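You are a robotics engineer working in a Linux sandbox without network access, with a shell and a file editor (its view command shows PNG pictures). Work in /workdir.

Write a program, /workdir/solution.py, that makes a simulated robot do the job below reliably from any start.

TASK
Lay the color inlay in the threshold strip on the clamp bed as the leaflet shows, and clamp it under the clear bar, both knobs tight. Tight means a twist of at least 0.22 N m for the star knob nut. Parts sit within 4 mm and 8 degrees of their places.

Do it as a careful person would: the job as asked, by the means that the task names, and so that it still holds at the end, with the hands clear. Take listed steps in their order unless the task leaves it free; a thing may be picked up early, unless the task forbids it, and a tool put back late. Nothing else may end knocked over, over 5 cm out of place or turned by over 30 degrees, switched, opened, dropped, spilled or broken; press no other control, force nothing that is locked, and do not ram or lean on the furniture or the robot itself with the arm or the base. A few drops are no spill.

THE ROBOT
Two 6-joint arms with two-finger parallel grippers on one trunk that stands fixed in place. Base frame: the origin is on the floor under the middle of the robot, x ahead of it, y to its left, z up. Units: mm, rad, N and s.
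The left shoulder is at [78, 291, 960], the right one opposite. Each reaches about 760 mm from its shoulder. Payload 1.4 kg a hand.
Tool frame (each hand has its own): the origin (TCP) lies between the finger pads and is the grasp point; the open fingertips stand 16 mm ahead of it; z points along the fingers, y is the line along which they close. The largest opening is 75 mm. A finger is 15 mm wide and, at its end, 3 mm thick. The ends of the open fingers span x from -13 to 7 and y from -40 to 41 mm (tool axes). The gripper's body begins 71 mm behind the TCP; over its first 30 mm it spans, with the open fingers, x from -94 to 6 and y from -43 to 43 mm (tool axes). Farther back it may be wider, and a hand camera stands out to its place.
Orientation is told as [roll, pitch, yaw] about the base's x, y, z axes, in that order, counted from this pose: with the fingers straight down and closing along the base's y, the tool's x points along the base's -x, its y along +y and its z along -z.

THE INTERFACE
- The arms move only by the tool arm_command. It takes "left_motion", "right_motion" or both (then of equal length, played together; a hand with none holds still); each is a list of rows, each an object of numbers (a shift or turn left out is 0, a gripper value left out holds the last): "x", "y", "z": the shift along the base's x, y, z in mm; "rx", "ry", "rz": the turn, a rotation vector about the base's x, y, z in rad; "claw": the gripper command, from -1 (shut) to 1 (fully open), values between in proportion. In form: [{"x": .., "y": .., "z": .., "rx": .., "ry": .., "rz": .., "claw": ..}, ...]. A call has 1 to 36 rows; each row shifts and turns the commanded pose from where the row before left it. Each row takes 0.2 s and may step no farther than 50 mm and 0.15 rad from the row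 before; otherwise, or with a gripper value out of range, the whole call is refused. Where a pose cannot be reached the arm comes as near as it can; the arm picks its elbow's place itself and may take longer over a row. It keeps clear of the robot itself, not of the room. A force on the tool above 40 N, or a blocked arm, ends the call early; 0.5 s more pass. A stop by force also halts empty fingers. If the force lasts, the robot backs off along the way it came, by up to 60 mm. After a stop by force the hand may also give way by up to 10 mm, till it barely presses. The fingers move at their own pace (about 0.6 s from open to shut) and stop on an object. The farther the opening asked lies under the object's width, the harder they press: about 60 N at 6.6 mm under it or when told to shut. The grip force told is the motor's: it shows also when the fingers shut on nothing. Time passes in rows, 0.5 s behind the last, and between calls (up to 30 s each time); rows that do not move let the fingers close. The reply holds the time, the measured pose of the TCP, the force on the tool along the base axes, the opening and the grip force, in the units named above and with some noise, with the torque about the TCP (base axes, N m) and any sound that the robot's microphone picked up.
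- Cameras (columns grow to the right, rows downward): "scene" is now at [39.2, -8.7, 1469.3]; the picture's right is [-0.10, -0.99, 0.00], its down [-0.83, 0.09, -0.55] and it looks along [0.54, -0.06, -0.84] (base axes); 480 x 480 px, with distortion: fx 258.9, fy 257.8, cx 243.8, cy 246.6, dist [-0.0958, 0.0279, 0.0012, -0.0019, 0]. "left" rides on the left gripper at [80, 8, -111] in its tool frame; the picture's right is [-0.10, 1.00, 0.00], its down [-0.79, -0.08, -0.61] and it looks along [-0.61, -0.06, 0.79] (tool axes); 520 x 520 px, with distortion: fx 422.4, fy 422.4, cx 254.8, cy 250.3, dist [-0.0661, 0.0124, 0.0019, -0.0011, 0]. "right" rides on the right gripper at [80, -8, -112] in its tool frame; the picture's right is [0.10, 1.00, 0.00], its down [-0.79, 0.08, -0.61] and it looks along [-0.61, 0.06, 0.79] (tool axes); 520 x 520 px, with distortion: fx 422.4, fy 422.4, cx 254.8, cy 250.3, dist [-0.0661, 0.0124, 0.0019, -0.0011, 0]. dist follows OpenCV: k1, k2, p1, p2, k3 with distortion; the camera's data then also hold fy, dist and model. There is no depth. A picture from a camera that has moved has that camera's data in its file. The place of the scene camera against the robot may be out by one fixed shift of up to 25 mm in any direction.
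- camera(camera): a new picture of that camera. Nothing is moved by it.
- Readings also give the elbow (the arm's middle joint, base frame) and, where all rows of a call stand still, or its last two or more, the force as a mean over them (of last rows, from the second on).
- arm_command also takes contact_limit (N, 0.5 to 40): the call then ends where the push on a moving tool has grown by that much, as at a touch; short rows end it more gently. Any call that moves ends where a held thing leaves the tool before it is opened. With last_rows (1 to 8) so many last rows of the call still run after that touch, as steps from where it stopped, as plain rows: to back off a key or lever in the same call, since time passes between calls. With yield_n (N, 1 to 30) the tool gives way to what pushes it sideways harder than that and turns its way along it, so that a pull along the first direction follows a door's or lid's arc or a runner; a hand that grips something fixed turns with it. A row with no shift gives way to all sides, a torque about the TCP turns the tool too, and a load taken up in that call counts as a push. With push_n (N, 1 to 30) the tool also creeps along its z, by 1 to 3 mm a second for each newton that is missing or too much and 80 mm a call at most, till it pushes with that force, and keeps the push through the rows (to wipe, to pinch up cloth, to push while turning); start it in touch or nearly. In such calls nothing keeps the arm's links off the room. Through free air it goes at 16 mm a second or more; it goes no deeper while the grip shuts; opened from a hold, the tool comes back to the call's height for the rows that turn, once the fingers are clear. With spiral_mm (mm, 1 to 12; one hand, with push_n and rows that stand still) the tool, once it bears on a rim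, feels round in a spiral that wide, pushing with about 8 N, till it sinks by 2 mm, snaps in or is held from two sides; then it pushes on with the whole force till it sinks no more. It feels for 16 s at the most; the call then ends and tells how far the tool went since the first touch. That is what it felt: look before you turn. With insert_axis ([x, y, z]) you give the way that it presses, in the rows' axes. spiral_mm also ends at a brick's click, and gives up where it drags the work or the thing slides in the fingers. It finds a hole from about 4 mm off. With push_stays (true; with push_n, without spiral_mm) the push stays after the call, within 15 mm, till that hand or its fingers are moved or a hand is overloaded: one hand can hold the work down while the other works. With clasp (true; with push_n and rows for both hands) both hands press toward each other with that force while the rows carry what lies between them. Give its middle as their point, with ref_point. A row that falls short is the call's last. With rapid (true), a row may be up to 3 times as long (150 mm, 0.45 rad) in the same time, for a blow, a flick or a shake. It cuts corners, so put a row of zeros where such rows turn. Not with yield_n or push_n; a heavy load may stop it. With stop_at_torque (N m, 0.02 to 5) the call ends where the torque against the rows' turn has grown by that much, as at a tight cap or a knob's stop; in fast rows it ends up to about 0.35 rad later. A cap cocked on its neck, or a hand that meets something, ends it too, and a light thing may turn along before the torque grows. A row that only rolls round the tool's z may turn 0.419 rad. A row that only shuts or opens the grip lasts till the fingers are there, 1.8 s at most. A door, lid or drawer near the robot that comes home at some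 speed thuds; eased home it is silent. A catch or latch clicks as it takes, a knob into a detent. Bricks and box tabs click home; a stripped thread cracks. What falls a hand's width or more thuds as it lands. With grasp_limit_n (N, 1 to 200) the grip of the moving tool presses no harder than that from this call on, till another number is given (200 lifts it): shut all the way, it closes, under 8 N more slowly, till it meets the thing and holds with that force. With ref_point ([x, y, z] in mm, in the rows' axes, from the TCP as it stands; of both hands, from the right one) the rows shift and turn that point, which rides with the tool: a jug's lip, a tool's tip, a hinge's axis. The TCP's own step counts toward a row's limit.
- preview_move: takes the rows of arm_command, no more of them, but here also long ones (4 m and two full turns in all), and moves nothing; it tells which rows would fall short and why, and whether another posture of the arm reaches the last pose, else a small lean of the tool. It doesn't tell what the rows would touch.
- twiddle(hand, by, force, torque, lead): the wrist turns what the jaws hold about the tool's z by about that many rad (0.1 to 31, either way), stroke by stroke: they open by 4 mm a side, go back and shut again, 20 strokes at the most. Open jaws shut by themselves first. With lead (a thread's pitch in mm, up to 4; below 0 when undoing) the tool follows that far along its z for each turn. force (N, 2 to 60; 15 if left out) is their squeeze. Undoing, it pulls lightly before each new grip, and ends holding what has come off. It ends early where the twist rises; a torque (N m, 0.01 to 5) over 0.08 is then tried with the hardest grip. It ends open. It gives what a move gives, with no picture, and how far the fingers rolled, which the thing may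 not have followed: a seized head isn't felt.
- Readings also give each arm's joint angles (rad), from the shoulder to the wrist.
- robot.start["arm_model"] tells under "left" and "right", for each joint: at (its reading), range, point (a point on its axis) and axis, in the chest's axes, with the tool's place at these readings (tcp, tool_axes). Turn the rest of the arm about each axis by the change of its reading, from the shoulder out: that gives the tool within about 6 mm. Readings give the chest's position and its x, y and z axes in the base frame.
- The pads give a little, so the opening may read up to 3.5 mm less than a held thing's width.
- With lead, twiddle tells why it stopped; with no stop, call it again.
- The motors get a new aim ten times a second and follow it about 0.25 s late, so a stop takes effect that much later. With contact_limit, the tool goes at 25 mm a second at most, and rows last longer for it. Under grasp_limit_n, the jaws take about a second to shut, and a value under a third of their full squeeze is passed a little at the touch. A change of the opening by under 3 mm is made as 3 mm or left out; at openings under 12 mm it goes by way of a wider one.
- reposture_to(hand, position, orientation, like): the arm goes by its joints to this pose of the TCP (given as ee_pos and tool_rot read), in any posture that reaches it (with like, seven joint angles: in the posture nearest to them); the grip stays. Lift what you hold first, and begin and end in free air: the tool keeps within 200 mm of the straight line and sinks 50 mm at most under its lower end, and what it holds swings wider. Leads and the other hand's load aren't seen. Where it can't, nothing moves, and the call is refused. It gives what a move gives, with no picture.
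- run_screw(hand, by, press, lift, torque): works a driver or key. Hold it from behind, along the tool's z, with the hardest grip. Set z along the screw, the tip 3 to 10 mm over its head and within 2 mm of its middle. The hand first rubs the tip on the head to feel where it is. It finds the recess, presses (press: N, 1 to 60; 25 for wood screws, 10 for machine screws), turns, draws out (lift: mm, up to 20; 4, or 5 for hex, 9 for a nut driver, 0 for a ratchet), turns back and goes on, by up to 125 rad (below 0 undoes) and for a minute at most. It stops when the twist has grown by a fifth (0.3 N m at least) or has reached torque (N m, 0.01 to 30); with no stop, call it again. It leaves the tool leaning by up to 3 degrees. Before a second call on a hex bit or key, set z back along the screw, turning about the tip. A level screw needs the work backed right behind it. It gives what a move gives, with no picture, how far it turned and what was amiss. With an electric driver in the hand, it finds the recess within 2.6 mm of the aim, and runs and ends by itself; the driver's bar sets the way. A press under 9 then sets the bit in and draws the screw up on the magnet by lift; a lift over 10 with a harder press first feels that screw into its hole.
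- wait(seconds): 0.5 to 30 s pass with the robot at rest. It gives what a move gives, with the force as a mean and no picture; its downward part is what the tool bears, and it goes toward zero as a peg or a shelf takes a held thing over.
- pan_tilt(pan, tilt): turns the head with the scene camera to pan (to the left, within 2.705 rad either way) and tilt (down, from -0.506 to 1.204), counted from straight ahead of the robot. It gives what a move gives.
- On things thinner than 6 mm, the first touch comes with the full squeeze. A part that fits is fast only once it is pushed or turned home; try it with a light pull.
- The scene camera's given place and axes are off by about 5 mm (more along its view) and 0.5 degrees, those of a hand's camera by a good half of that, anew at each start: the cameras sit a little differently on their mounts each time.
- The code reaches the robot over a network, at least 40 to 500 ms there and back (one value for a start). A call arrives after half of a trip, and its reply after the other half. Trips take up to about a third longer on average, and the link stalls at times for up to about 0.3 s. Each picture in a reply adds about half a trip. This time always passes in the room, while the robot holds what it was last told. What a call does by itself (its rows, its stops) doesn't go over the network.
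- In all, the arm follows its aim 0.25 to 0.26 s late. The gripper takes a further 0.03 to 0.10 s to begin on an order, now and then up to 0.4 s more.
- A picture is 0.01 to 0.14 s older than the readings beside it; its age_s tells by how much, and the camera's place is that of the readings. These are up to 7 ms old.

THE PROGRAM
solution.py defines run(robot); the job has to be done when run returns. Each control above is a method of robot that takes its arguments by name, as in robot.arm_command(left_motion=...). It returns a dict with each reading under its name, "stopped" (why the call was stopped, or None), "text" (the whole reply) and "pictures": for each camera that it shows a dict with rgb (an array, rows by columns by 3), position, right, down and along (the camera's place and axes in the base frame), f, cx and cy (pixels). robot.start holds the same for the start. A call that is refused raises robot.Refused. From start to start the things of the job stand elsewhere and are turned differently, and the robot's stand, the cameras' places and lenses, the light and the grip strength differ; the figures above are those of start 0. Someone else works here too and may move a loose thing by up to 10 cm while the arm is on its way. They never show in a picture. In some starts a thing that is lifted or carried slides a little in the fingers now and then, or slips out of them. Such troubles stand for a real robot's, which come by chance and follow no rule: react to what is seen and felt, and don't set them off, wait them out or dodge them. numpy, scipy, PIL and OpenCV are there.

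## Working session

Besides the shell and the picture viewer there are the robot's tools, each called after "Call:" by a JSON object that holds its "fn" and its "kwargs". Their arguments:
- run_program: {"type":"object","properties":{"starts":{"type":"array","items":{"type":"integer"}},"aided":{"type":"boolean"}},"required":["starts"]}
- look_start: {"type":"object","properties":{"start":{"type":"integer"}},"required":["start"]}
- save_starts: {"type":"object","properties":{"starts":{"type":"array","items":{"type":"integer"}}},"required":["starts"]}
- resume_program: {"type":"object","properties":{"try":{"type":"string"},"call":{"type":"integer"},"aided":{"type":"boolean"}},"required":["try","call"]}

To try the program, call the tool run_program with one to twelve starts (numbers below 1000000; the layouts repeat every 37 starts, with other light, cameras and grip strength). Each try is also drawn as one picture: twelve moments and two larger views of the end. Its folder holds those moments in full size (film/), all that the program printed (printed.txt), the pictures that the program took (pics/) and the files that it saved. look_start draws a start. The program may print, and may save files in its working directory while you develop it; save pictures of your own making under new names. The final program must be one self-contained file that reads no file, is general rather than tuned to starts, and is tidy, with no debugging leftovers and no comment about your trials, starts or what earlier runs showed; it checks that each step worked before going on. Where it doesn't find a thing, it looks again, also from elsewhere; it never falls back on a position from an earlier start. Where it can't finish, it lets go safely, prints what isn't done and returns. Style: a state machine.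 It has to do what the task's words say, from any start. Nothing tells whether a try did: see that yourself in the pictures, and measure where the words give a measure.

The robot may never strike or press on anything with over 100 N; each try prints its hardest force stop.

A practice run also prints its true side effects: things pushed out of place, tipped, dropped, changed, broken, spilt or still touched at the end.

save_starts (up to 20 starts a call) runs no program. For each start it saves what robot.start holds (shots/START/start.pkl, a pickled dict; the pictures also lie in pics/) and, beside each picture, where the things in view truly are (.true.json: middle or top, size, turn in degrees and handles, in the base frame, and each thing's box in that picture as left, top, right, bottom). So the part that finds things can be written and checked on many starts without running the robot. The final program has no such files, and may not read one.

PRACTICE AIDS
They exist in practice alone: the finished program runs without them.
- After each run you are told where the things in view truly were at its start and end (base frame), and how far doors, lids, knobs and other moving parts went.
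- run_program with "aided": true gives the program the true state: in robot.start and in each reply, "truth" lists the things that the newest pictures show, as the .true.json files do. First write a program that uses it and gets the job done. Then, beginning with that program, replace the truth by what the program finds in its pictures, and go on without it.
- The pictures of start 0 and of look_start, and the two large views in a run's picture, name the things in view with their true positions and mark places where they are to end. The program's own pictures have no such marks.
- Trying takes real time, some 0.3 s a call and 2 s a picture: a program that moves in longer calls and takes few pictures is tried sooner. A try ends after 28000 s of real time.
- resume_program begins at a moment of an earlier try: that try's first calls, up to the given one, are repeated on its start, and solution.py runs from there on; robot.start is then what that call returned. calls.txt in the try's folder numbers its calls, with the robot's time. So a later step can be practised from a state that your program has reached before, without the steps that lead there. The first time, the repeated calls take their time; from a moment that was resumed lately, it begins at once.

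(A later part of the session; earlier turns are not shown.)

```bash
cd /workdir && cat src/55_find.py dev/debug.py dev/lib.py dev/fake.py dev/checks.py dev/sheet.py dev/build.sh
```

```text
# ----------------------------------------------------------------- finding loose parts

BOARD_LOW, BOARD_HIGH = np.array([-175.0, -400.0]), np.array([135.0, 400.0])
ROOM_LOW, ROOM_HIGH = np.array([-225.0, -540.0]), np.array([245.0, 540.0])
BARE_WOOD = np.array([(x, y, 0) for x in range(-170, 131, 10) for y in range(-395, 396, 10) if abs(x) > 65 or abs(y) > 190])
TURNS = degrees(0, 337.5, 22.5)
MAP_CELL = 3.0


def off_board(points):
    """How far points lie outside the board's outline, below zero inside."""
    return np.maximum(BOARD_LOW - points[..., :2], points[..., :2] - BOARD_HIGH).max(axis=-1)


def nearest_edge(point):
    """The way out over the edge of the board that is nearest to the point."""
    k = np.argmax(np.r_[BOARD_LOW - point[:2], point[:2] - BOARD_HIGH])
    return np.eye(3)[k % 2] * (1 if k > 1 else -1)


def unrest(kind, T):
    """By how many mm a pose fails to be one of rest on the board, on the table or leaning from one to the other."""
    cloud = apply(T, kind.rim)
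    outside, z = off_board(cloud), cloud[..., 2]
    to_board = np.where(z < 0, np.maximum(outside, z), np.hypot(np.maximum(outside, 0), z)).min(axis=-1)
    to_table = z.min(axis=-1) - TABLE
    level = (T[..., None, 2, :3] * kind.rests[:, 2]).sum(-1).max(axis=-1) > 0.9995
    overhang = np.maximum(off_board(T[..., :3, 3] + T[..., :3, :3] @ kind.middle), 0)
    lying = np.minimum(np.hypot(to_board, overhang), np.hypot(to_table, np.minimum(to_board, 0)))
    return np.where(level, lying, np.hypot(to_board, to_table))


def lyings(kind, point, rests, yaws, tips):
    """Poses in which the kind might rest with its middle over the point."""
    outside = off_board(point)
    near = kind.radius + 12
    ways = [(0, 0.0)] * int(outside < near) + [(0, TABLE)] * int(outside > -near)
    ways += [(tip, TABLE) for tip in tips if abs(outside) < near]
    rest, yaw, way = grid(rests, yaws, range(len(ways)))
    tip, level = np.array(ways)[way].T
    R = rot_exp(np.outer(tip, np.cross(UP, nearest_edge(point)))) @ rot_z(yaw) @ kind.rests[rest]
    p = point - R @ kind.middle
    p[:, 2] = level - (R[:, 2] @ kind.corners.T).min(axis=1)
    return pose(p, R), rest


class Patch:
    """Part of a picture at about a pixel a mm, with a map of the edges that face each way."""

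    HALF = 50

    def __init__(self, view, kind, pixel):
        self.view, self.kind, self.pixel = view, kind, pixel
        self.ray = unit(view.T[:3, :3] @ view.rays([pixel])[0])
        self.scale = view.focal[0] / np.linalg.norm(view.on_level([pixel], 6)[0] - view.T[:3, 3])
        steps = np.arange(-self.HALF, self.HALF + 1.0)
        at = pixel + self.scale * np.stack(np.meshgrid(steps, steps), axis=-1)
        colours = view.sample(at, cv2.GaussianBlur(view.image, (0, 0), 0.6 * self.scale))
        self.free = view.is_free(at)
        self.like = kind.likeness(colours, view.wood).astype(np.float32)
        down, right = np.gradient(hues(colours) * (2, 2, 1), axis=(0, 1))
        self.maps = []
        for c, s in zip(np.cos(TURNS), np.sin(TURNS)):
            across, along = (np.linalg.norm(a * right + b * down, axis=-1) for a, b in ((c, s), (-s, c)))
            inside = np.roll(self.like, (round(2.6 * s), round(2.6 * c)), axis=(0, 1))
            edge = across - 0.7 * along
            edge = np.clip(1.35 * edge / np.maximum(cv2.dilate(edge, np.ones((3, 3))), 0.13), 0, 1)
            self.maps.append(np.where(self.free, edge * inside, 0.45))
        self.maps = np.array(self.maps, np.float32)

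    def aimed(self, T, rest, shifts):
        """The poses slid level so that their crowns show at the shifts from the patch's centre."""
        crown = apply(T, self.kind.crowns[rest][:, None])[:, 0]
        return shifted(T, self.view.on_level(self.pixel + self.scale * shifts, crown[:, 2]) - crown)

    def scores(self, T, shifts):
        """For each pose and shift: the worth of the outline that is found, and its share of the whole."""
        points, tangents, a, b, lengths = (np.vstack([getattr(solid, name) for solid in self.kind.edged])
                                           for name in ("points", "tangents", "face_a", "face_b", "lengths"))
        sight, up = -self.ray @ T[:, :3, :3], T[:, 2, :3]
        seen_a, seen_b = sight @ a.T > 0.1, sight @ b.T > 0.1
        at, ahead, out = ((self.view.project(apply(T, p)) - self.pixel) / self.scale
                          for p in (points, points + tangents, points + a + b))
        along = ahead - at
        weight = (seen_a | seen_b) * np.linalg.norm(along, axis=-1) * lengths[:, 0] / 4
        weight *= np.where(np.minimum(up @ a.T, up @ b.T) < -0.7, 0.4, 1)
        weight *= np.where(seen_a & seen_b, np.clip(abs(up @ (a - b).T), 0.3, 1) ** 2, 1)
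        if self.kind is KNOB:
            hub_end = (self.view.project(T[:, None, :3, 3]) - self.pixel) / self.scale
            weight *= (np.linalg.norm(at - hub_end, axis=-1) > HUB_RADIUS + 5) | (sight[:, 2:] > 0)
        across = along[..., ::-1] * (1, -1)
        across *= np.sign((across * (out - at)).sum(-1, keepdims=True))
        turn = np.rint(np.arctan2(across[..., 1], across[..., 0]) / TURNS[1]).astype(int) % len(TURNS)
        size, room = 2 * self.HALF + 1, self.HALF - abs(shifts).max()
        u, v = np.moveaxis(np.clip(np.rint(at), -room, room).astype(int) + self.HALF, -1, 0)
        cells = ((turn * size + v) * size + u)[..., None] + shifts @ (1, size)
        found = (weight[:, None].astype(np.float32) @ self.maps.ravel()[cells])[:, 0]
        whole = weight.sum(axis=1, keepdims=True)
        return found - 0.45 * whole, found / (whole + 1e-6)


def thing_outline(kind, T=None, covers=()):
    """The outline for fit_edges of a loose part, less what the covers hide of it near pose T."""

    def outline(view, eye, reach):
        def alike(inside, outside):
            return kind.likeness(inside, view.wood)

        def tinted(inside, outside):
            return logistic(60 * (tint(hues(inside) - hues(outside)) - 0.03))

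        for solid in kind.edged:
            points, tangents, out, _ = edge_points(solid, eye, creases=kind.colour is not None and reach < 5)
            keep = unhidden(points, eye, [(s, np.eye(4)) for s in kind.solids if s is not solid], 0.0, 1.0)
            keep &= unhidden(points, eye, [(s, inverse(T) @ place) for s, place in covers], 1.5, 3.5)
            yield points[keep], tangents[keep], out[keep], alike if kind.colour else tinted

    return outline


def best_fit(views, kind, starts, doubt, covers, reach):
    """Fits a thing from each of the starting poses, and keeps the fit that finds most of its outline."""
    fits = [fit_edges(views, T, thing_outline(kind, T, covers), doubt, narrowing(reach)) for T in starts]
    return max(fits, key=lambda fit: fit.count * fit.share)


def unhidden(points, eye, covers, margin, lift):
    """Which points eye can see past the covers, once they are lifted a little toward it."""
    keep = np.ones(len(points), bool)
    lifted = points + lift * unit(eye - points)
    for solid, T in covers:
        back = inverse(T)
        keep &= ~solid.hides(apply(back, eye), apply(back, lifted), margin)
    return keep


def resting_doubt(kind, T, reach=3.0):
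    """How far off a resting pose may be: little in height and tilt unless it leans."""
    tips = np.full(2, 0.003)
    if (kind.rests[:, 2] @ T[2, :3]).max() < 0.9995:
        tips = 0.5 / kind.radius + 0.025 * abs(np.cross(UP, nearest_edge(T[:3, 3]))[:2])
    return spread(reach, reach, 0.3 + 10 * tips.max(), *tips, reach / kind.radius)


def match(view, kind, pixel):
    """The best resting pose of a small part near a pixel: its worth, the share of its outline found, the pose."""
    patch, point = Patch(view, kind, pixel), view.on_level([pixel], 6)[0]
    shifts = np.stack(grid(*[np.arange(-14, 15)] * 2), axis=1)
    shifts = shifts[(shifts.sum(axis=1) % 2 == 0) & (np.linalg.norm(shifts, axis=1) < 14.5)]
    best = (-math.inf, 0.0, None)
    for rests, yaws in (([0], np.arange(0, kind.period, 0.1)), (range(1, len(kind.rests)), degrees(0, 352.5, 7.5))):
        T, rest = lyings(kind, point, rests, yaws, degrees(14, 46, 4))
        T = patch.aimed(T, rest, np.zeros((len(T), 2)))
        misses = unrest(kind, T)
        likely = misses < max(4.5, misses.min() + 1)
        T, rest = T[likely], rest[likely]
        worth = patch.scores(T, shifts)[0]
        T = patch.aimed(T, rest, shifts[worth.argmax(axis=1)])
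        worth = worth.max(axis=1) - np.maximum(unrest(kind, T) - 0.5, 0)
        for _ in range(4):
            k = worth.argmax()
            worth[(T[:, :3, :3] * T[k, :3, :3]).sum(axis=(1, 2)) > 2.9] -= 1.0
            worth[k] = -math.inf
            fitted = fit_edges([view], T[k], thing_outline(kind), resting_doubt(kind, T[k]), (3, 2, 2)).T
            value, share = (float(a[0, 0]) for a in patch.scores(fitted[None], np.zeros((1, 2), int)))
            value -= max(unrest(kind, fitted) - 0.5, 0) + 1.5 * (rest[k] > 0)
            if kind is KNOB and abs(fitted[2, 2]) > 0.7:
                end = view.project(apply(fitted, lathe([(6, KNOB_HEIGHT * (fitted[2, 2] > 0))])))
                value -= 6 * abs(kind.likeness(view.sample(end[None]), view.wood).mean() - (fitted[2, 2] > 0))
            best = max(best, (value, share, fitted), key=lambda found: found[0])
        if best[1] > 0.8 and off_board(point) < -10:
            break
    return best


def seeds(view):
    """Even patches of the parts' colours, of about a part's size: pairs of colour and middle pixel."""
    smooth = hues(cv2.GaussianBlur(view.image, (0, 0), 1.0)) - view.wood
    names = list(HUES)
    label = np.argmin([(((smooth - HUES[name]) * HUE_WEIGHTS) ** 2).sum(-1) for name in names], axis=0)
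    even = np.linalg.norm(np.gradient(smooth[..., 2]), axis=0) < 0.06
    masks = [(piece.colour, (label == names.index(piece.colour)) & even) for piece in PIECES]
    dark = (label == names.index("black")).astype(np.uint8) & view.free
    hollows = np.zeros_like(dark)
    for contour in cv2.findContours(cv2.morphologyEx(dark, cv2.MORPH_OPEN, np.ones((2, 2), np.uint8)),
                                    cv2.RETR_EXTERNAL, cv2.CHAIN_APPROX_SIMPLE)[0]:
        if len(contour) > 8 and np.ptp(contour, axis=0).max() < 150:
            cv2.fillConvexPoly(hollows, cv2.convexHull(contour), 1)
    found = []
    for colour, mask in masks + [("black", hollows > dark)]:
        mask = cv2.morphologyEx(mask.astype(np.uint8) & view.free, cv2.MORPH_OPEN, np.ones((4, 4), np.uint8))
        _, _, stats, middles = cv2.connectedComponentsWithStats(mask, connectivity=4)
        for (_, _, width, height, area), pixel in zip(stats[1:], middles[1:]):
            point = view.on_level([pixel], 6)[0]
            size = np.linalg.norm(point - view.T[:3, 3]) / view.focal[0]
            inside = np.all(point[:2] > ROOM_LOW) and np.all(point[:2] < ROOM_HIGH)
            if inside and size < 1.25 and area * size ** 2 > 70 and max(width, height) * size < 70:
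                found.append((-area, colour, pixel))
    return [(colour, pixel) for _, colour, pixel in sorted(found, key=lambda seed: seed[0])]


def slab_map(views, kind):
    """A map of the bench from above: above zero where the long part's colour shows, below where it does not."""
    xs, ys = (np.arange(low, high, MAP_CELL) for low, high in zip(ROOM_LOW, ROOM_HIGH))
    cells = np.stack(np.meshgrid(xs, ys, 6.0, indexing="ij"), axis=-1)[:, :, 0]
    votes, weights = 0, 1e-3
    for view in views:
        pixels = view.project(cells)
        hue = hues(view.sample(pixels, cv2.blur(view.image, (3, 3)))) - view.wood
        if kind is BAR:
            shows = (tint(hue) > 0.045) & (tint(hue) < 0.22)
        else:
            shows = (np.linalg.norm((hue - HUES["white"])[..., :2], axis=-1) < 0.15) & (hue[..., 2] > 0.06)
            shows &= cells[..., 0] < BOARD_HIGH[0] + 60
        weight = view.is_free(pixels) * (400 / np.linalg.norm(cells - view.T[:3, 3], axis=-1)) ** 4
        votes, weights = votes + weight * (2.0 * shows - 1), weights + weight
    return (votes / weights).astype(np.float32)


def match_slab(views, kind, covers):
    """The resting pose of a long part that shows whole in the pictures taken together, or None."""
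    chart, best = slab_map(views, kind), (0.0, None, None)
    sizes = [np.rint(np.add(kind.size[1::-1], rim) / MAP_CELL / 2).astype(int) * 2 + 1 for rim in (-8, 2, 20)]
    for yaw in degrees(0, 177.5, 2.5):
        kernels = [np.zeros((129, 129), np.float32) for _ in sizes]
        for kernel, size in zip(kernels, sizes):
            corners = cv2.boxPoints(((64, 64), tuple(map(float, size - 1)), -math.degrees(yaw)))
            cv2.fillConvexPoly(kernel, np.int32(16 * corners), 1.0, shift=4)
        ring = kernels[2] - kernels[1]
        score = cv2.filter2D(chart, -1, kernels[0] / kernels[0].sum() - ring / ring.sum(), borderType=cv2.BORDER_CONSTANT)
        if score.max() > best[0]:
            best = (score.max(), yaw, ROOM_LOW + MAP_CELL * np.array(np.unravel_index(score.argmax(), score.shape)))
    log("slab", kind.name, best[0], best[1], best[2])  #dbg
    if best[0] < 0.9:
        return None
    return refit_slab(views, kind, pose([*best[2], 0], rot_z(best[1])), covers, 12, 0.4)


def refit_slab(views, kind, T, covers, reach, least_share):
    """Fits a long part near T in each way that it may rest there; None if it does not show there."""
    best = (least_share, None)
    for way in range(3):
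        fitted = T
        for reaches in (narrowing(reach), (3, 2, 2)):
            poses = lyings(kind, apply(fitted, kind.middle), [0], [heading(fitted)], degrees(3, 45, 0.5))[0]
            poses = poses[np.where(poses[:, 2, 2] < 0.9995, 2, poses[:, 2, 3] < -1) == way]
            if len(poses) == 0 or unrest(kind, poses).min() > 7:
                break
            fitted = poses[unrest(kind, poses).argmin()]
            fit = fit_edges(views, fitted, thing_outline(kind, fitted, covers), resting_doubt(kind, fitted, 6), reaches)
            fitted = fit.T
        else:
            log("  way", way, fit.share, fit.count, float(unrest(kind, fitted)), fitted[:3, 3], np.degrees(tilt(fitted)))  #dbg
            if fit.count > 30:
                best = max(best, (fit.share - 0.03 * unrest(kind, fitted), fitted), key=lambda found: found[0])
    return best[1]


import pickle, time as _time
VIEWS = []
_LOG = []
np.set_printoptions(precision=1, suppress=True, linewidth=200)
def log(*a):
    if not _LOG: _LOG.append(open("dbg.txt", "w"))
    print(*[round(float(x), 2) if isinstance(x, (float, np.floating)) else x for x in a], file=_LOG[0], flush=True)
def show(x):
    return np.r_[x[:3], np.degrees(x[3:])]
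def record(view, name, arm=None):
    d = dict(name=name, rgb=view.image.astype(np.uint8), T=view.T.copy(), told=view.told, focal=view.focal, centre=view.centre, dist=view.dist, free=np.packbits(view.free))
    if arm is not None:
        d.update(tool=arm.tool, mount=arm.mount, opening=arm.opening, q=arm.q, base=arm.model.base, pinned=view.pinned)
    view.index = len(VIEWS)
    VIEWS.append(None)
    with open("views.pkl", "ab") as f: pickle.dump(d, f)
TAG=['']
def trace(arm, r):
    if not hasattr(arm,'aim'): return
    n=arm.name
    d=dict(name=n, tag=TAG[0], call=_N[0], aim=arm.aim, q=arm.q, j=np.delete(r[n+'_joint angles'],2), sag=arm.lag.sag, drag=arm.lag.drag, friction=arm.lag.friction, F=np.array(r[n+'_wrist_force']), M=arm.moment, opening=arm.opening, tool=arm.tool, text=r['text'] if TAG[0] else '')
    with open("trace.pkl","ab") as f: pickle.dump(d,f)
def describe(T):
    y=T[:3,1]; yaw=np.arctan2(-y[0],y[1]); roll=np.arcsin(y[2]); z=(rot_z(yaw)@rot_x(roll)).T@T[:3,2]
    return 'y%d l%d r%d'%tuple(np.rint(np.degrees([yaw,np.arctan2(-z[0],-z[2]),roll])))

_N=[0,0.0]
def CALLS(): return "call %d t=%d" % tuple(_N)
class Counted:
    def __init__(self, robot): self._r=robot; self.start=robot.start; self.Refused=robot.Refused
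    def __getattr__(self, name):
        def f(**k):
            r=getattr(self._r,name)(**k); _N[0]+=1; _N[1]=r.get("t",_N[1])
            if r.get("sound") or "sound" in r["text"].lower() and "none" not in r["text"].lower().split("sound")[1][:12]: log("   SOUND", r["text"].lower().split("sound")[1][:90].replace("\n"," | "))
            if r.get("stopped"): log("   STOPPED", r["stopped"])
            return r
        return f
def run(robot):
    Job(Counted(robot)).run()
import glob,pickle,json,sys,time
for _f in sorted(glob.glob('/workdir/src/*.py')): exec(compile(open(_f).read(),_f,'exec'))
np.set_printoptions(precision=1,suppress=True,linewidth=170)
VIEWS=[]; QUIET=[False]
def log(*a):
    if not QUIET[0]: print(*[round(float(x), 2) if isinstance(x, (float, np.floating)) else x for x in a])
def show(x): return np.r_[x[:3], np.degrees(x[3:])]
def record(*a): pass
def trace(*a): pass
def loadtrace(folder):
    out=[]
    with open(folder+'/trace.pkl','rb') as f:
        while True:
            try: out.append(pickle.load(f))
            except EOFError: return out
def loadpic(path):
    p=json.load(open(path+'.json')); p['rgb']=cv2.imread(path+'.png')[:,:,::-1].copy(); return p
def loadviews(folder):
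    out=[]
    with open(folder+'/views.pkl','rb') as f:
        while True:
            try: d=pickle.load(f)
            except EOFError: return out
            t=d['told']; v=View(dict(rgb=d['rgb'],f=d['focal'][0],fy=d['focal'][1],cx=d['centre'][0],cy=d['centre'][1],dist=d['dist'],position=t[:3,3],right=t[:3,0],down=t[:3,1],along=t[:3,2]),d['T'])
            v.free=np.unpackbits(d['free']).reshape(v.free.shape); v.d=d; v.name=d['name']; v.index=len(out); out.append(v)
def canvas(view,s=1): return cv2.resize(view.image[:,:,::-1].clip(0,255).astype(np.uint8),None,fx=s,fy=s,interpolation=cv2.INTER_CUBIC)
def dots(im,px,s=1,col=(0,255,0),r=0):
    for u,v in px:
        if abs(u)<2000 and abs(v)<2000: cv2.circle(im,(int(round((u+.5)*s-.5)),int(round((v+.5)*s-.5))),r,col,-1)
def draw(im,v,solid,T,s=1,col=(0,255,0),creases=False):
    dots(im,v.project(apply(T,edge_points(solid,apply(inverse(T),v.T[:3,3]),creases)[0])),s,col)
def tile(ims,n,path='/tmp/m.png'):
    ims=list(ims)
    while len(ims)%n: ims.append(np.zeros_like(ims[0]))
    cv2.imwrite(path,np.vstack([np.hstack(ims[i:i+n]) for i in range(0,len(ims),n)]))
BEDS={0:(567,-70),1:(517,-20),2:(517,30),3:(517,-20),4:(417,-70),5:(517,80),6:(567,30),7:(567,-20),8:(467,-20),9:(567,-20),10:(567,-20),11:(517,80),12:(567,-70),13:(467,-120),14:(467,-20),15:(517,30),16:(567,-70),17:(517,30),18:(467,80),19:(517,-70)}
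def truth(s):
    t=json.load(open(f'/workdir/shots/{s%37}/pics/000_scene.true.json'))['things']
    for x in t: x['p']=np.array(x['centre'])-[*BEDS[s%37],752]
    return t
exec(open('/workdir/dev/lib.py').read())
QUIET[0]=True
_v=loadviews('/workdir/runs/009_start0'); MOUNTS={x.name:x.d['mount'] for x in _v[1:]}
KN={'star':KNOB,'grooved':STRIP,'clear':BAR,**{p.colour:p for p in PIECES}}
def fake_bench(s):
    class R: start=pickle.load(open(f'/workdir/shots/{s}/start.pkl','rb'))
    b=Bench(R)
    for a in b.arms: a.mount=MOUNTS[a.name]; a.model=Calibration(a.side,inverse(pose([*BEDS[s],752])))
    for t in truth(s):
        n=t['name'].split()[0]
        if n not in KN: continue
        k=KN[n]; th=[x for x in b.all_of(k) if x.T is None][0]
        yaw=np.radians(t['yaw']+(180 if n in('brown','green','black') else 0))
        if t['tilt']<60: T,_=lyings(k,t['p']*[1,1,0],[0],[yaw],degrees(3,46,1))
        else: T,_=lyings(k,t['p']*[1,1,0],range(1,len(k.rests)),yaw+degrees(-30,30,3),[])
        sc=np.array([abs(np.degrees(tilt(x))-t['tilt'])+abs(apply(x,k.middle)[2]-t['p'][2]) for x in T])
        th.T=T[sc.argmin()]
    return b
def desc(T):
    y=T[:3,1]; yaw=np.arctan2(-y[0],y[1]); roll=np.arcsin(y[2]); z=(rot_z(yaw)@rot_x(roll)).T@T[:3,2]
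    return 'y%d l%d r%d'%tuple(np.rint(np.degrees([yaw,np.arctan2(-z[0],-z[2]),roll])))
exec(open('/workdir/dev/fake.py').read())
import re
def checks(run):
    L=open(f'/workdir/runs/{run}/dbg.txt').read().split('\n'); V=loadviews('/workdir/runs/'+run); wood={}
    for v in V:
        if v.name=='scene': continue
        px=v.project(BARE_WOOD); px=px[v.is_free(px)]
        if len(px)>25: wood[v.name]=np.median(hues(v.sample(px[None])[0]),axis=0)
        v.wood=wood.get(v.name)
    for i,l in enumerate(L):
        m=re.match(r"STATE CHECK \('(\w+) piece', (\d)",l)
        if not m: continue
        v=V[int(L[i+1].split()[1])]; b=fake_bench(1); w=Worker(b)
        for t in b.things: t.T=None
        w.strip.T=STRIP_PLACE; w.strip.laid=True
        for k in PIECES:
            for p in (0,1):
                th=b.all_of(k)[p]; th.T=STRIP_PLACE@k.seats[p]
                if (k.colour,str(p))==m.groups(): break
                th.laid=True
            else: continue
            break
        yield v,b,w,th,k,p
exec(open('/workdir/dev/lib.py').read())
V=loadviews(sys.argv[1]); idx=eval(sys.argv[2]) if len(sys.argv)>2 else range(len(V)); ims=[]
for i in idx:
    v=V[i]; im=canvas(v)
    if v.name!='scene':
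        if len(sys.argv)<4:
            for s in [BED,BOARD,*STUDS]: draw(im,v,s,np.eye(4))
        im=im[:380][::-1,::-1].copy()
    else: im=cv2.copyMakeBorder(im[50:430],0,0,20,20,0)
    cv2.putText(im,f'{i} {v.name}',(5,370),0,.6,(255,0,0),2); ims.append(im)
tile(ims,3)
#!/bin/bash
# usage: build.sh final | build.sh [extra files]
cd /workdir
if [ "$1" = final ]; then cat src/*.py | grep -v '#dbg$' > solution.py; else cat src/*.py dev/debug.py "$@" > solution.py; fi
python3 -c "compile(open('solution.py').read(),'s','exec')" && wc -l solution.py
```

View /workdir/start0/pics/000_scene.png

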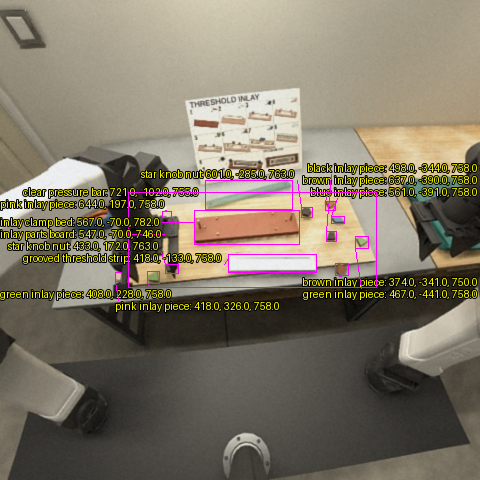

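```bash
cd /workdir && ls runs && cat shots/0/pics/000_scene.true.json | head -c 3000; nproc; cat dev/barreach.py dev/clreach.py dev/t_stiff.py
```

```text
002_start1
003_start3
004_start4
005_start3
005_start4
005_start8
006_start3
006_start4
007_start3
008_start0
008_start4
009_start0
009_start12
009_start14
009_start17
009_start18
009_start2
009_start5
009_start6
009_start7
009_start9
010_start14
010_start5
011_start5
012_start17
013_start1
013_start3
014_start1
014_start4
015_start8
016_start1
016_start3
017_start8
018_start1
018_start3
018_start7
018_start8
{"time_s": 0.0, "things": [{"name": "grooved threshold strip", "centre": [418.0, -133.0, 758.0], "size": [264.0, 56.0, 13.0], "yaw": 84.0, "tilt": 0, "foot_top_z": [752.0, 765.0], "box": [228, 254, 316, 272]}, {"name": "blue inlay piece", "centre": [563.0, 237.0, 758.0], "size": [36.0, 30.0, 13.0], "yaw": 37.0, "tilt": 0, "foot_top_z": [752.0, 765.0]}, {"name": "blue inlay piece", "centre": [561.0, -391.0, 758.0], "size": [36.0, 30.0, 13.0], "yaw": -163.0, "tilt": 0, "foot_top_z": [752.0, 765.0], "box": [331, 216, 344, 223]}, {"name": "brown inlay piece", "centre": [637.0, -390.0, 758.0], "size": [36.0, 30.0, 13.0], "yaw": -166.0, "tilt": 0, "foot_top_z": [752.0, 765.0], "box": [325, 201, 335, 210]}, {"name": "brown inlay piece", "centre": [374.0, -341.0, 750.0], "size": [36.0, 30.0, 13.0], "yaw": 48.0, "tilt": 28, "foot_top_z": [734.0, 767.0], "box": [335, 263, 348, 275]}, {"name": "green inlay piece", "centre": [467.0, -441.0, 758.0], "size": [36.0, 30.0, 13.0], "yaw": 116.0, "tilt": 0, "foot_top_z": [752.0, 765.0], "box": [355, 236, 368, 248]}, {"name": "green inlay piece", "centre": [408.0, 228.0, 758.0], "size": [36.0, 30.0, 13.0], "yaw": -170.0, "tilt": 0, "foot_top_z": [752.0, 765.0], "box": [147, 271, 159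, 283]}, {"name": "pink inlay piece", "centre": [644.0, 197.0, 758.0], "size": [36.0, 30.0, 13.0], "yaw": -41.0, "tilt": 0, "foot_top_z": [752.0, 765.0], "box": [162, 211, 171, 217]}, {"name": "pink inlay piece", "centre": [418.0, 326.0, 758.0], "size": [36.0, 30.0, 13.0], "yaw": 1.0, "tilt": 0, "foot_top_z": [752.0, 765.0], "box": [115, 272, 121, 281]}, {"name": "black inlay piece", "centre": [481.0, 302.0, 758.0], "size": [30.0, 30.0, 13.0], "yaw": -128.0, "tilt": 0, "foot_top_z": [752.0, 765.0]}, {"name": "black inlay piece", "centre": [498.0, -344.0, 758.0], "size": [30.0, 30.0, 13.0], "yaw": -97.0, "tilt": 0, "foot_top_z": [752.0, 765.0], "box": [326, 231, 336, 241]}, {"name": "clear pressure bar", "centre": [721.0, -102.0, 755.0], "size": [336.0, 34.0, 12.0], "yaw": 106.0, "tilt": 8, "foot_top_z": [740.0, 771.0], "box": [205, 180, 292, 209]}, {"name": "star knob nut", "centre": [433.0, 172.0, 763.0], "size": [39.0, 35.0, 23.0], "yaw": -160.0, "tilt": 0, "foot_top_z": [752.0, 775.0], "box": [165, 264, 178, 273]}, {"name": "star knob nut", "centre": [601.0, -285.0, 763.0], "size": [39.0, 35.0, 23.0], "yaw": -172.0, "tilt": 0, "foot_top_z": [752.0, 775.0], "box": [301, 207, 312, 217]}, {"name": "inlay parts board", "centre": [547.0, -70.0, 746.0], "size": [800.0, 310.0, 12.0], "yaw": -90.0, "tilt": 0, "foot_top_z": [740.0, 752.0], "box": [128, 192, 376, 287]}, {"name": "inlay clamp bed", "centre": [567.0, -70.0, 782.0], "size": [344.0, 96.0, 61.0], "yaw": -90.0, "tilt": 0, "foot_top_z": [752.0, 813.0], "box": [194, 210, 299, 244]}]}2
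exec(open('/workdir/dev/lib.py').read())
QUIET[0]=True
class A: pass
v=loadviews('runs/009_start0'); M={x.name:x.d['mount'] for x in v[1:]}
PROFILE=np.array([(x,z) for z in np.arange(17,-20,-1.) for x in np.arange(6,np.interp(z,(-36,12.4,17),(-51,-7.5,-6.5))-.1,-1.)])
def tips(lean):
    P=np.c_[PROFILE[:,0],0*PROFILE[:,0],PROFILE[:,1]]@attitude(0,lean).T
    low=P[:,2].min(); return np.array([P[P[:,2]<low+7,0].mean(),0,low])
INL=[(Solid(box(56,264,18,31),1e3),np.eye(4)),(Solid(box(30,240,18,41),1e3),np.eye(4))]
def rest(x,y,yaw):
    T,_=lyings(BAR,np.array([x,y,0.]),[0],[np.radians(yaw)],degrees(3,30,1)); return T[unrest(BAR,T).argmin()]
cases=[(s,*[t for t in truth(s) if 'bar' in t['name']][0]['p'][:2],[t for t in truth(s) if 'bar' in t['name']][0]['yaw']) for s in range(20) if s!=13]
cases+=[(7,75,0,90),(7,100,0,90),(7,160,0,90),(2,160,0,90)]
for s,x,y,yw in cases:
    T=rest(x,y,yw); out=[]
    for skew in (0,10,20,30,40):
        best=None
        for name,side in(('left',-1),('right',1)):
            a=A(); a.mount=M[name]; m=Calibration(side,inverse(pose([*BEDS[s],752])))
            c=T[:3,1]
            flip,lean,dr,dy,sh,dep=grid([1,-1],degrees(-54,54,6),degrees(-12,12,6),np.radians([skew,-skew]),np.arange(-150,151,25.),[1.,3.])
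            R0=rot_z(np.arctan2(-c[0]*flip,c[1]*flip)+dy)@rot_x(np.arcsin(c[2]*flip)+dr)
            tp=np.array([tips(l) for l in degrees(-54,54,6)])[np.rint(np.degrees(lean)/6+9).astype(int)]
            P=apply(T,np.c_[sh,0*sh,0*sh+6])-(R0@(tp+np.outer(dep,UP))[...,None])[...,0]
            G=pose(P,R0@rot_y(lean)@FINGERS_DOWN)
            ok=m.joints(G)[1]&(6+dep-17*abs(np.sin(dr))>3)
            if not ok.any(): continue
            op=min(75,34/np.cos(np.radians(skew))+26*np.tan(np.radians(skew))+6)
            idx=np.nonzero(ok)[0]; idx=idx[np.argsort(abs(sh[idx]),kind='stable')]
            for ch in np.array_split(idx,len(idx)//150+1):
                cl=clearance(G[ch],hand_points(a,op),FIXED+INL)
                if (cl>0.5).any():
                    k=ch[np.argmax(cl>0.5)]; r=(abs(sh[k]),name[0],round(np.degrees(lean[k])),round(np.degrees(dr[k])))
                    if best is None or r<best: best=r
                    break
        out.append('-' if best is None else '%d%s l%d r%d'%best)
        if best and best[0]==0: break
    print(s,BEDS[s],int(x),int(y),yw,round(np.degrees(tilt(T))),' | '.join(out))
exec(open('/workdir/dev/barreach.py').read().split("for s,x,y,yw in cases")[0])
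FP=finger_points(0.); FP=FP[FP[:,2]>-8]
FACES={'cam':(1,0,0),'pad+':unit((0,1,.17)),'pad-':unit((0,-1,.17)),'far':unit((-1,0,.25))}
for s,x,y,yw in cases:
    T=rest(x,y,yw); out=[]
    if T[1,0]<0: T=T@HALF_TURN
    for name,side in(('left',-1),('right',1)):
        a=A(); a.mount=M[name]; m=Calibration(side,inverse(pose([*BEDS[s],752])))
        inward=T[:3,0]*side; end=apply(T,[-side*168,0,0]); res={}
        for fn,n in FACES.items():
            n=np.array(n,float); e2=unit(np.array([0,0,1.])-n*n[2]); F=np.stack([n,np.cross(e2,n),e2],1)
            d=-T[:3,2]; W=np.stack([inward,np.cross(d,inward),d],1)
            th,mis,mis2=grid(degrees(-65,65,2.5),degrees(-20,20,10),degrees(-10,10,10))
            R=rot_z(mis)@W@rot_y(mis2)@rot_x(th)@F.T
            L=FP@np.swapaxes(T[:3,:3].T@R,1,2); low=L[...,2].min(1); w=L[...,2]<low[:,None]+9
            ins=np.where(w,L[...,0]*side,-99).max(1); mid=(L[...,1]*w).sum(1)/w.sum(1)
            P=apply(T,np.c_[-side*(168+ins+3),-mid,2-low]); G=pose(P,R)
            q,ok=m.joints(G); sp=backward(side,m.base[None].__matmul__(np.eye(4))[0].dot(np.eye(4))*0+inverse(m.base)@G)[1]
            idx=np.nonzero(ok)[0]
            if len(idx): idx=idx[clearance(G[idx],hand_points(a,0.),FIXED+INL)>0.5]
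            if len(idx):
                k=idx[np.argmin(np.degrees(abs(mis[idx])+abs(mis2[idx]))-np.minimum(sp[idx],30)/10)]
                res[fn]='%s m%d th%d sp%d'%(fn,round(np.degrees(abs(mis[k])+abs(mis2[k]))),np.degrees(th[k]),sp[k])
        out.append(', '.join(res.values()) or '-')
    print(s,BEDS[s],int(x),int(y),yw,' || '.join(out))
def run(robot):
    robot=Counted(robot); b=Bench(robot)
    for arm in b.arms:
        arm.mount,_=find_mount(arm, robot.start["pictures"][arm.name])
        q0=arm.q; arm.sweep(lambda s: between(q0, PARKED, s))
    b.find_bed()
    for arm in b.arms:
        s=arm.side
        b.look_at(arm, (0, -20*s, 10), 430, 0, 0.3); b.look_at(arm, (0, -100*s, 10), 260, -1.2*s, 0.2); b.look_at(arm, (0, -100*s, 10), 250, 1.6*s, 0.5)
        for k,(y,yaw,lean) in enumerate([(-60*s,0,0),(-50*s,1.2*s,-0.35),(-50*s,-1.4*s,0.4)]):
            T=pose((0,y,BED_TOP+17),attitude(yaw,lean))
            if not arm.reaches(T): continue
            b.travel(arm,shifted(T,30*UP),0); b.look(arm); arm.move(shifted(T,8*UP))
            TAG[0]='p%d'%k
            for d in (4,0,-2,-4,-6,-8,-10,-13,-16,-13,-10,-8,-6,-4,-2,0,4,8):
                arm.play([arm.model.joints(shifted(T,d*UP))[0]],rest=3)
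            for d in [(0,0,-8),(4,0,-8),(8,0,-8),(0,0,-8),(-4,0,-8),(-8,0,-8),(0,0,-8),(0,4,-8),(0,8,-8),(0,0,-8),(0,-4,-8),(0,-8,-8),(0,0,-8),(0,0,8)]:
                arm.play([arm.model.joints(shifted(T,np.array(d)))[0]],rest=3)
            TAG[0]=''
            arm.move(shifted(T,50*UP))
        b.park(arm)
```

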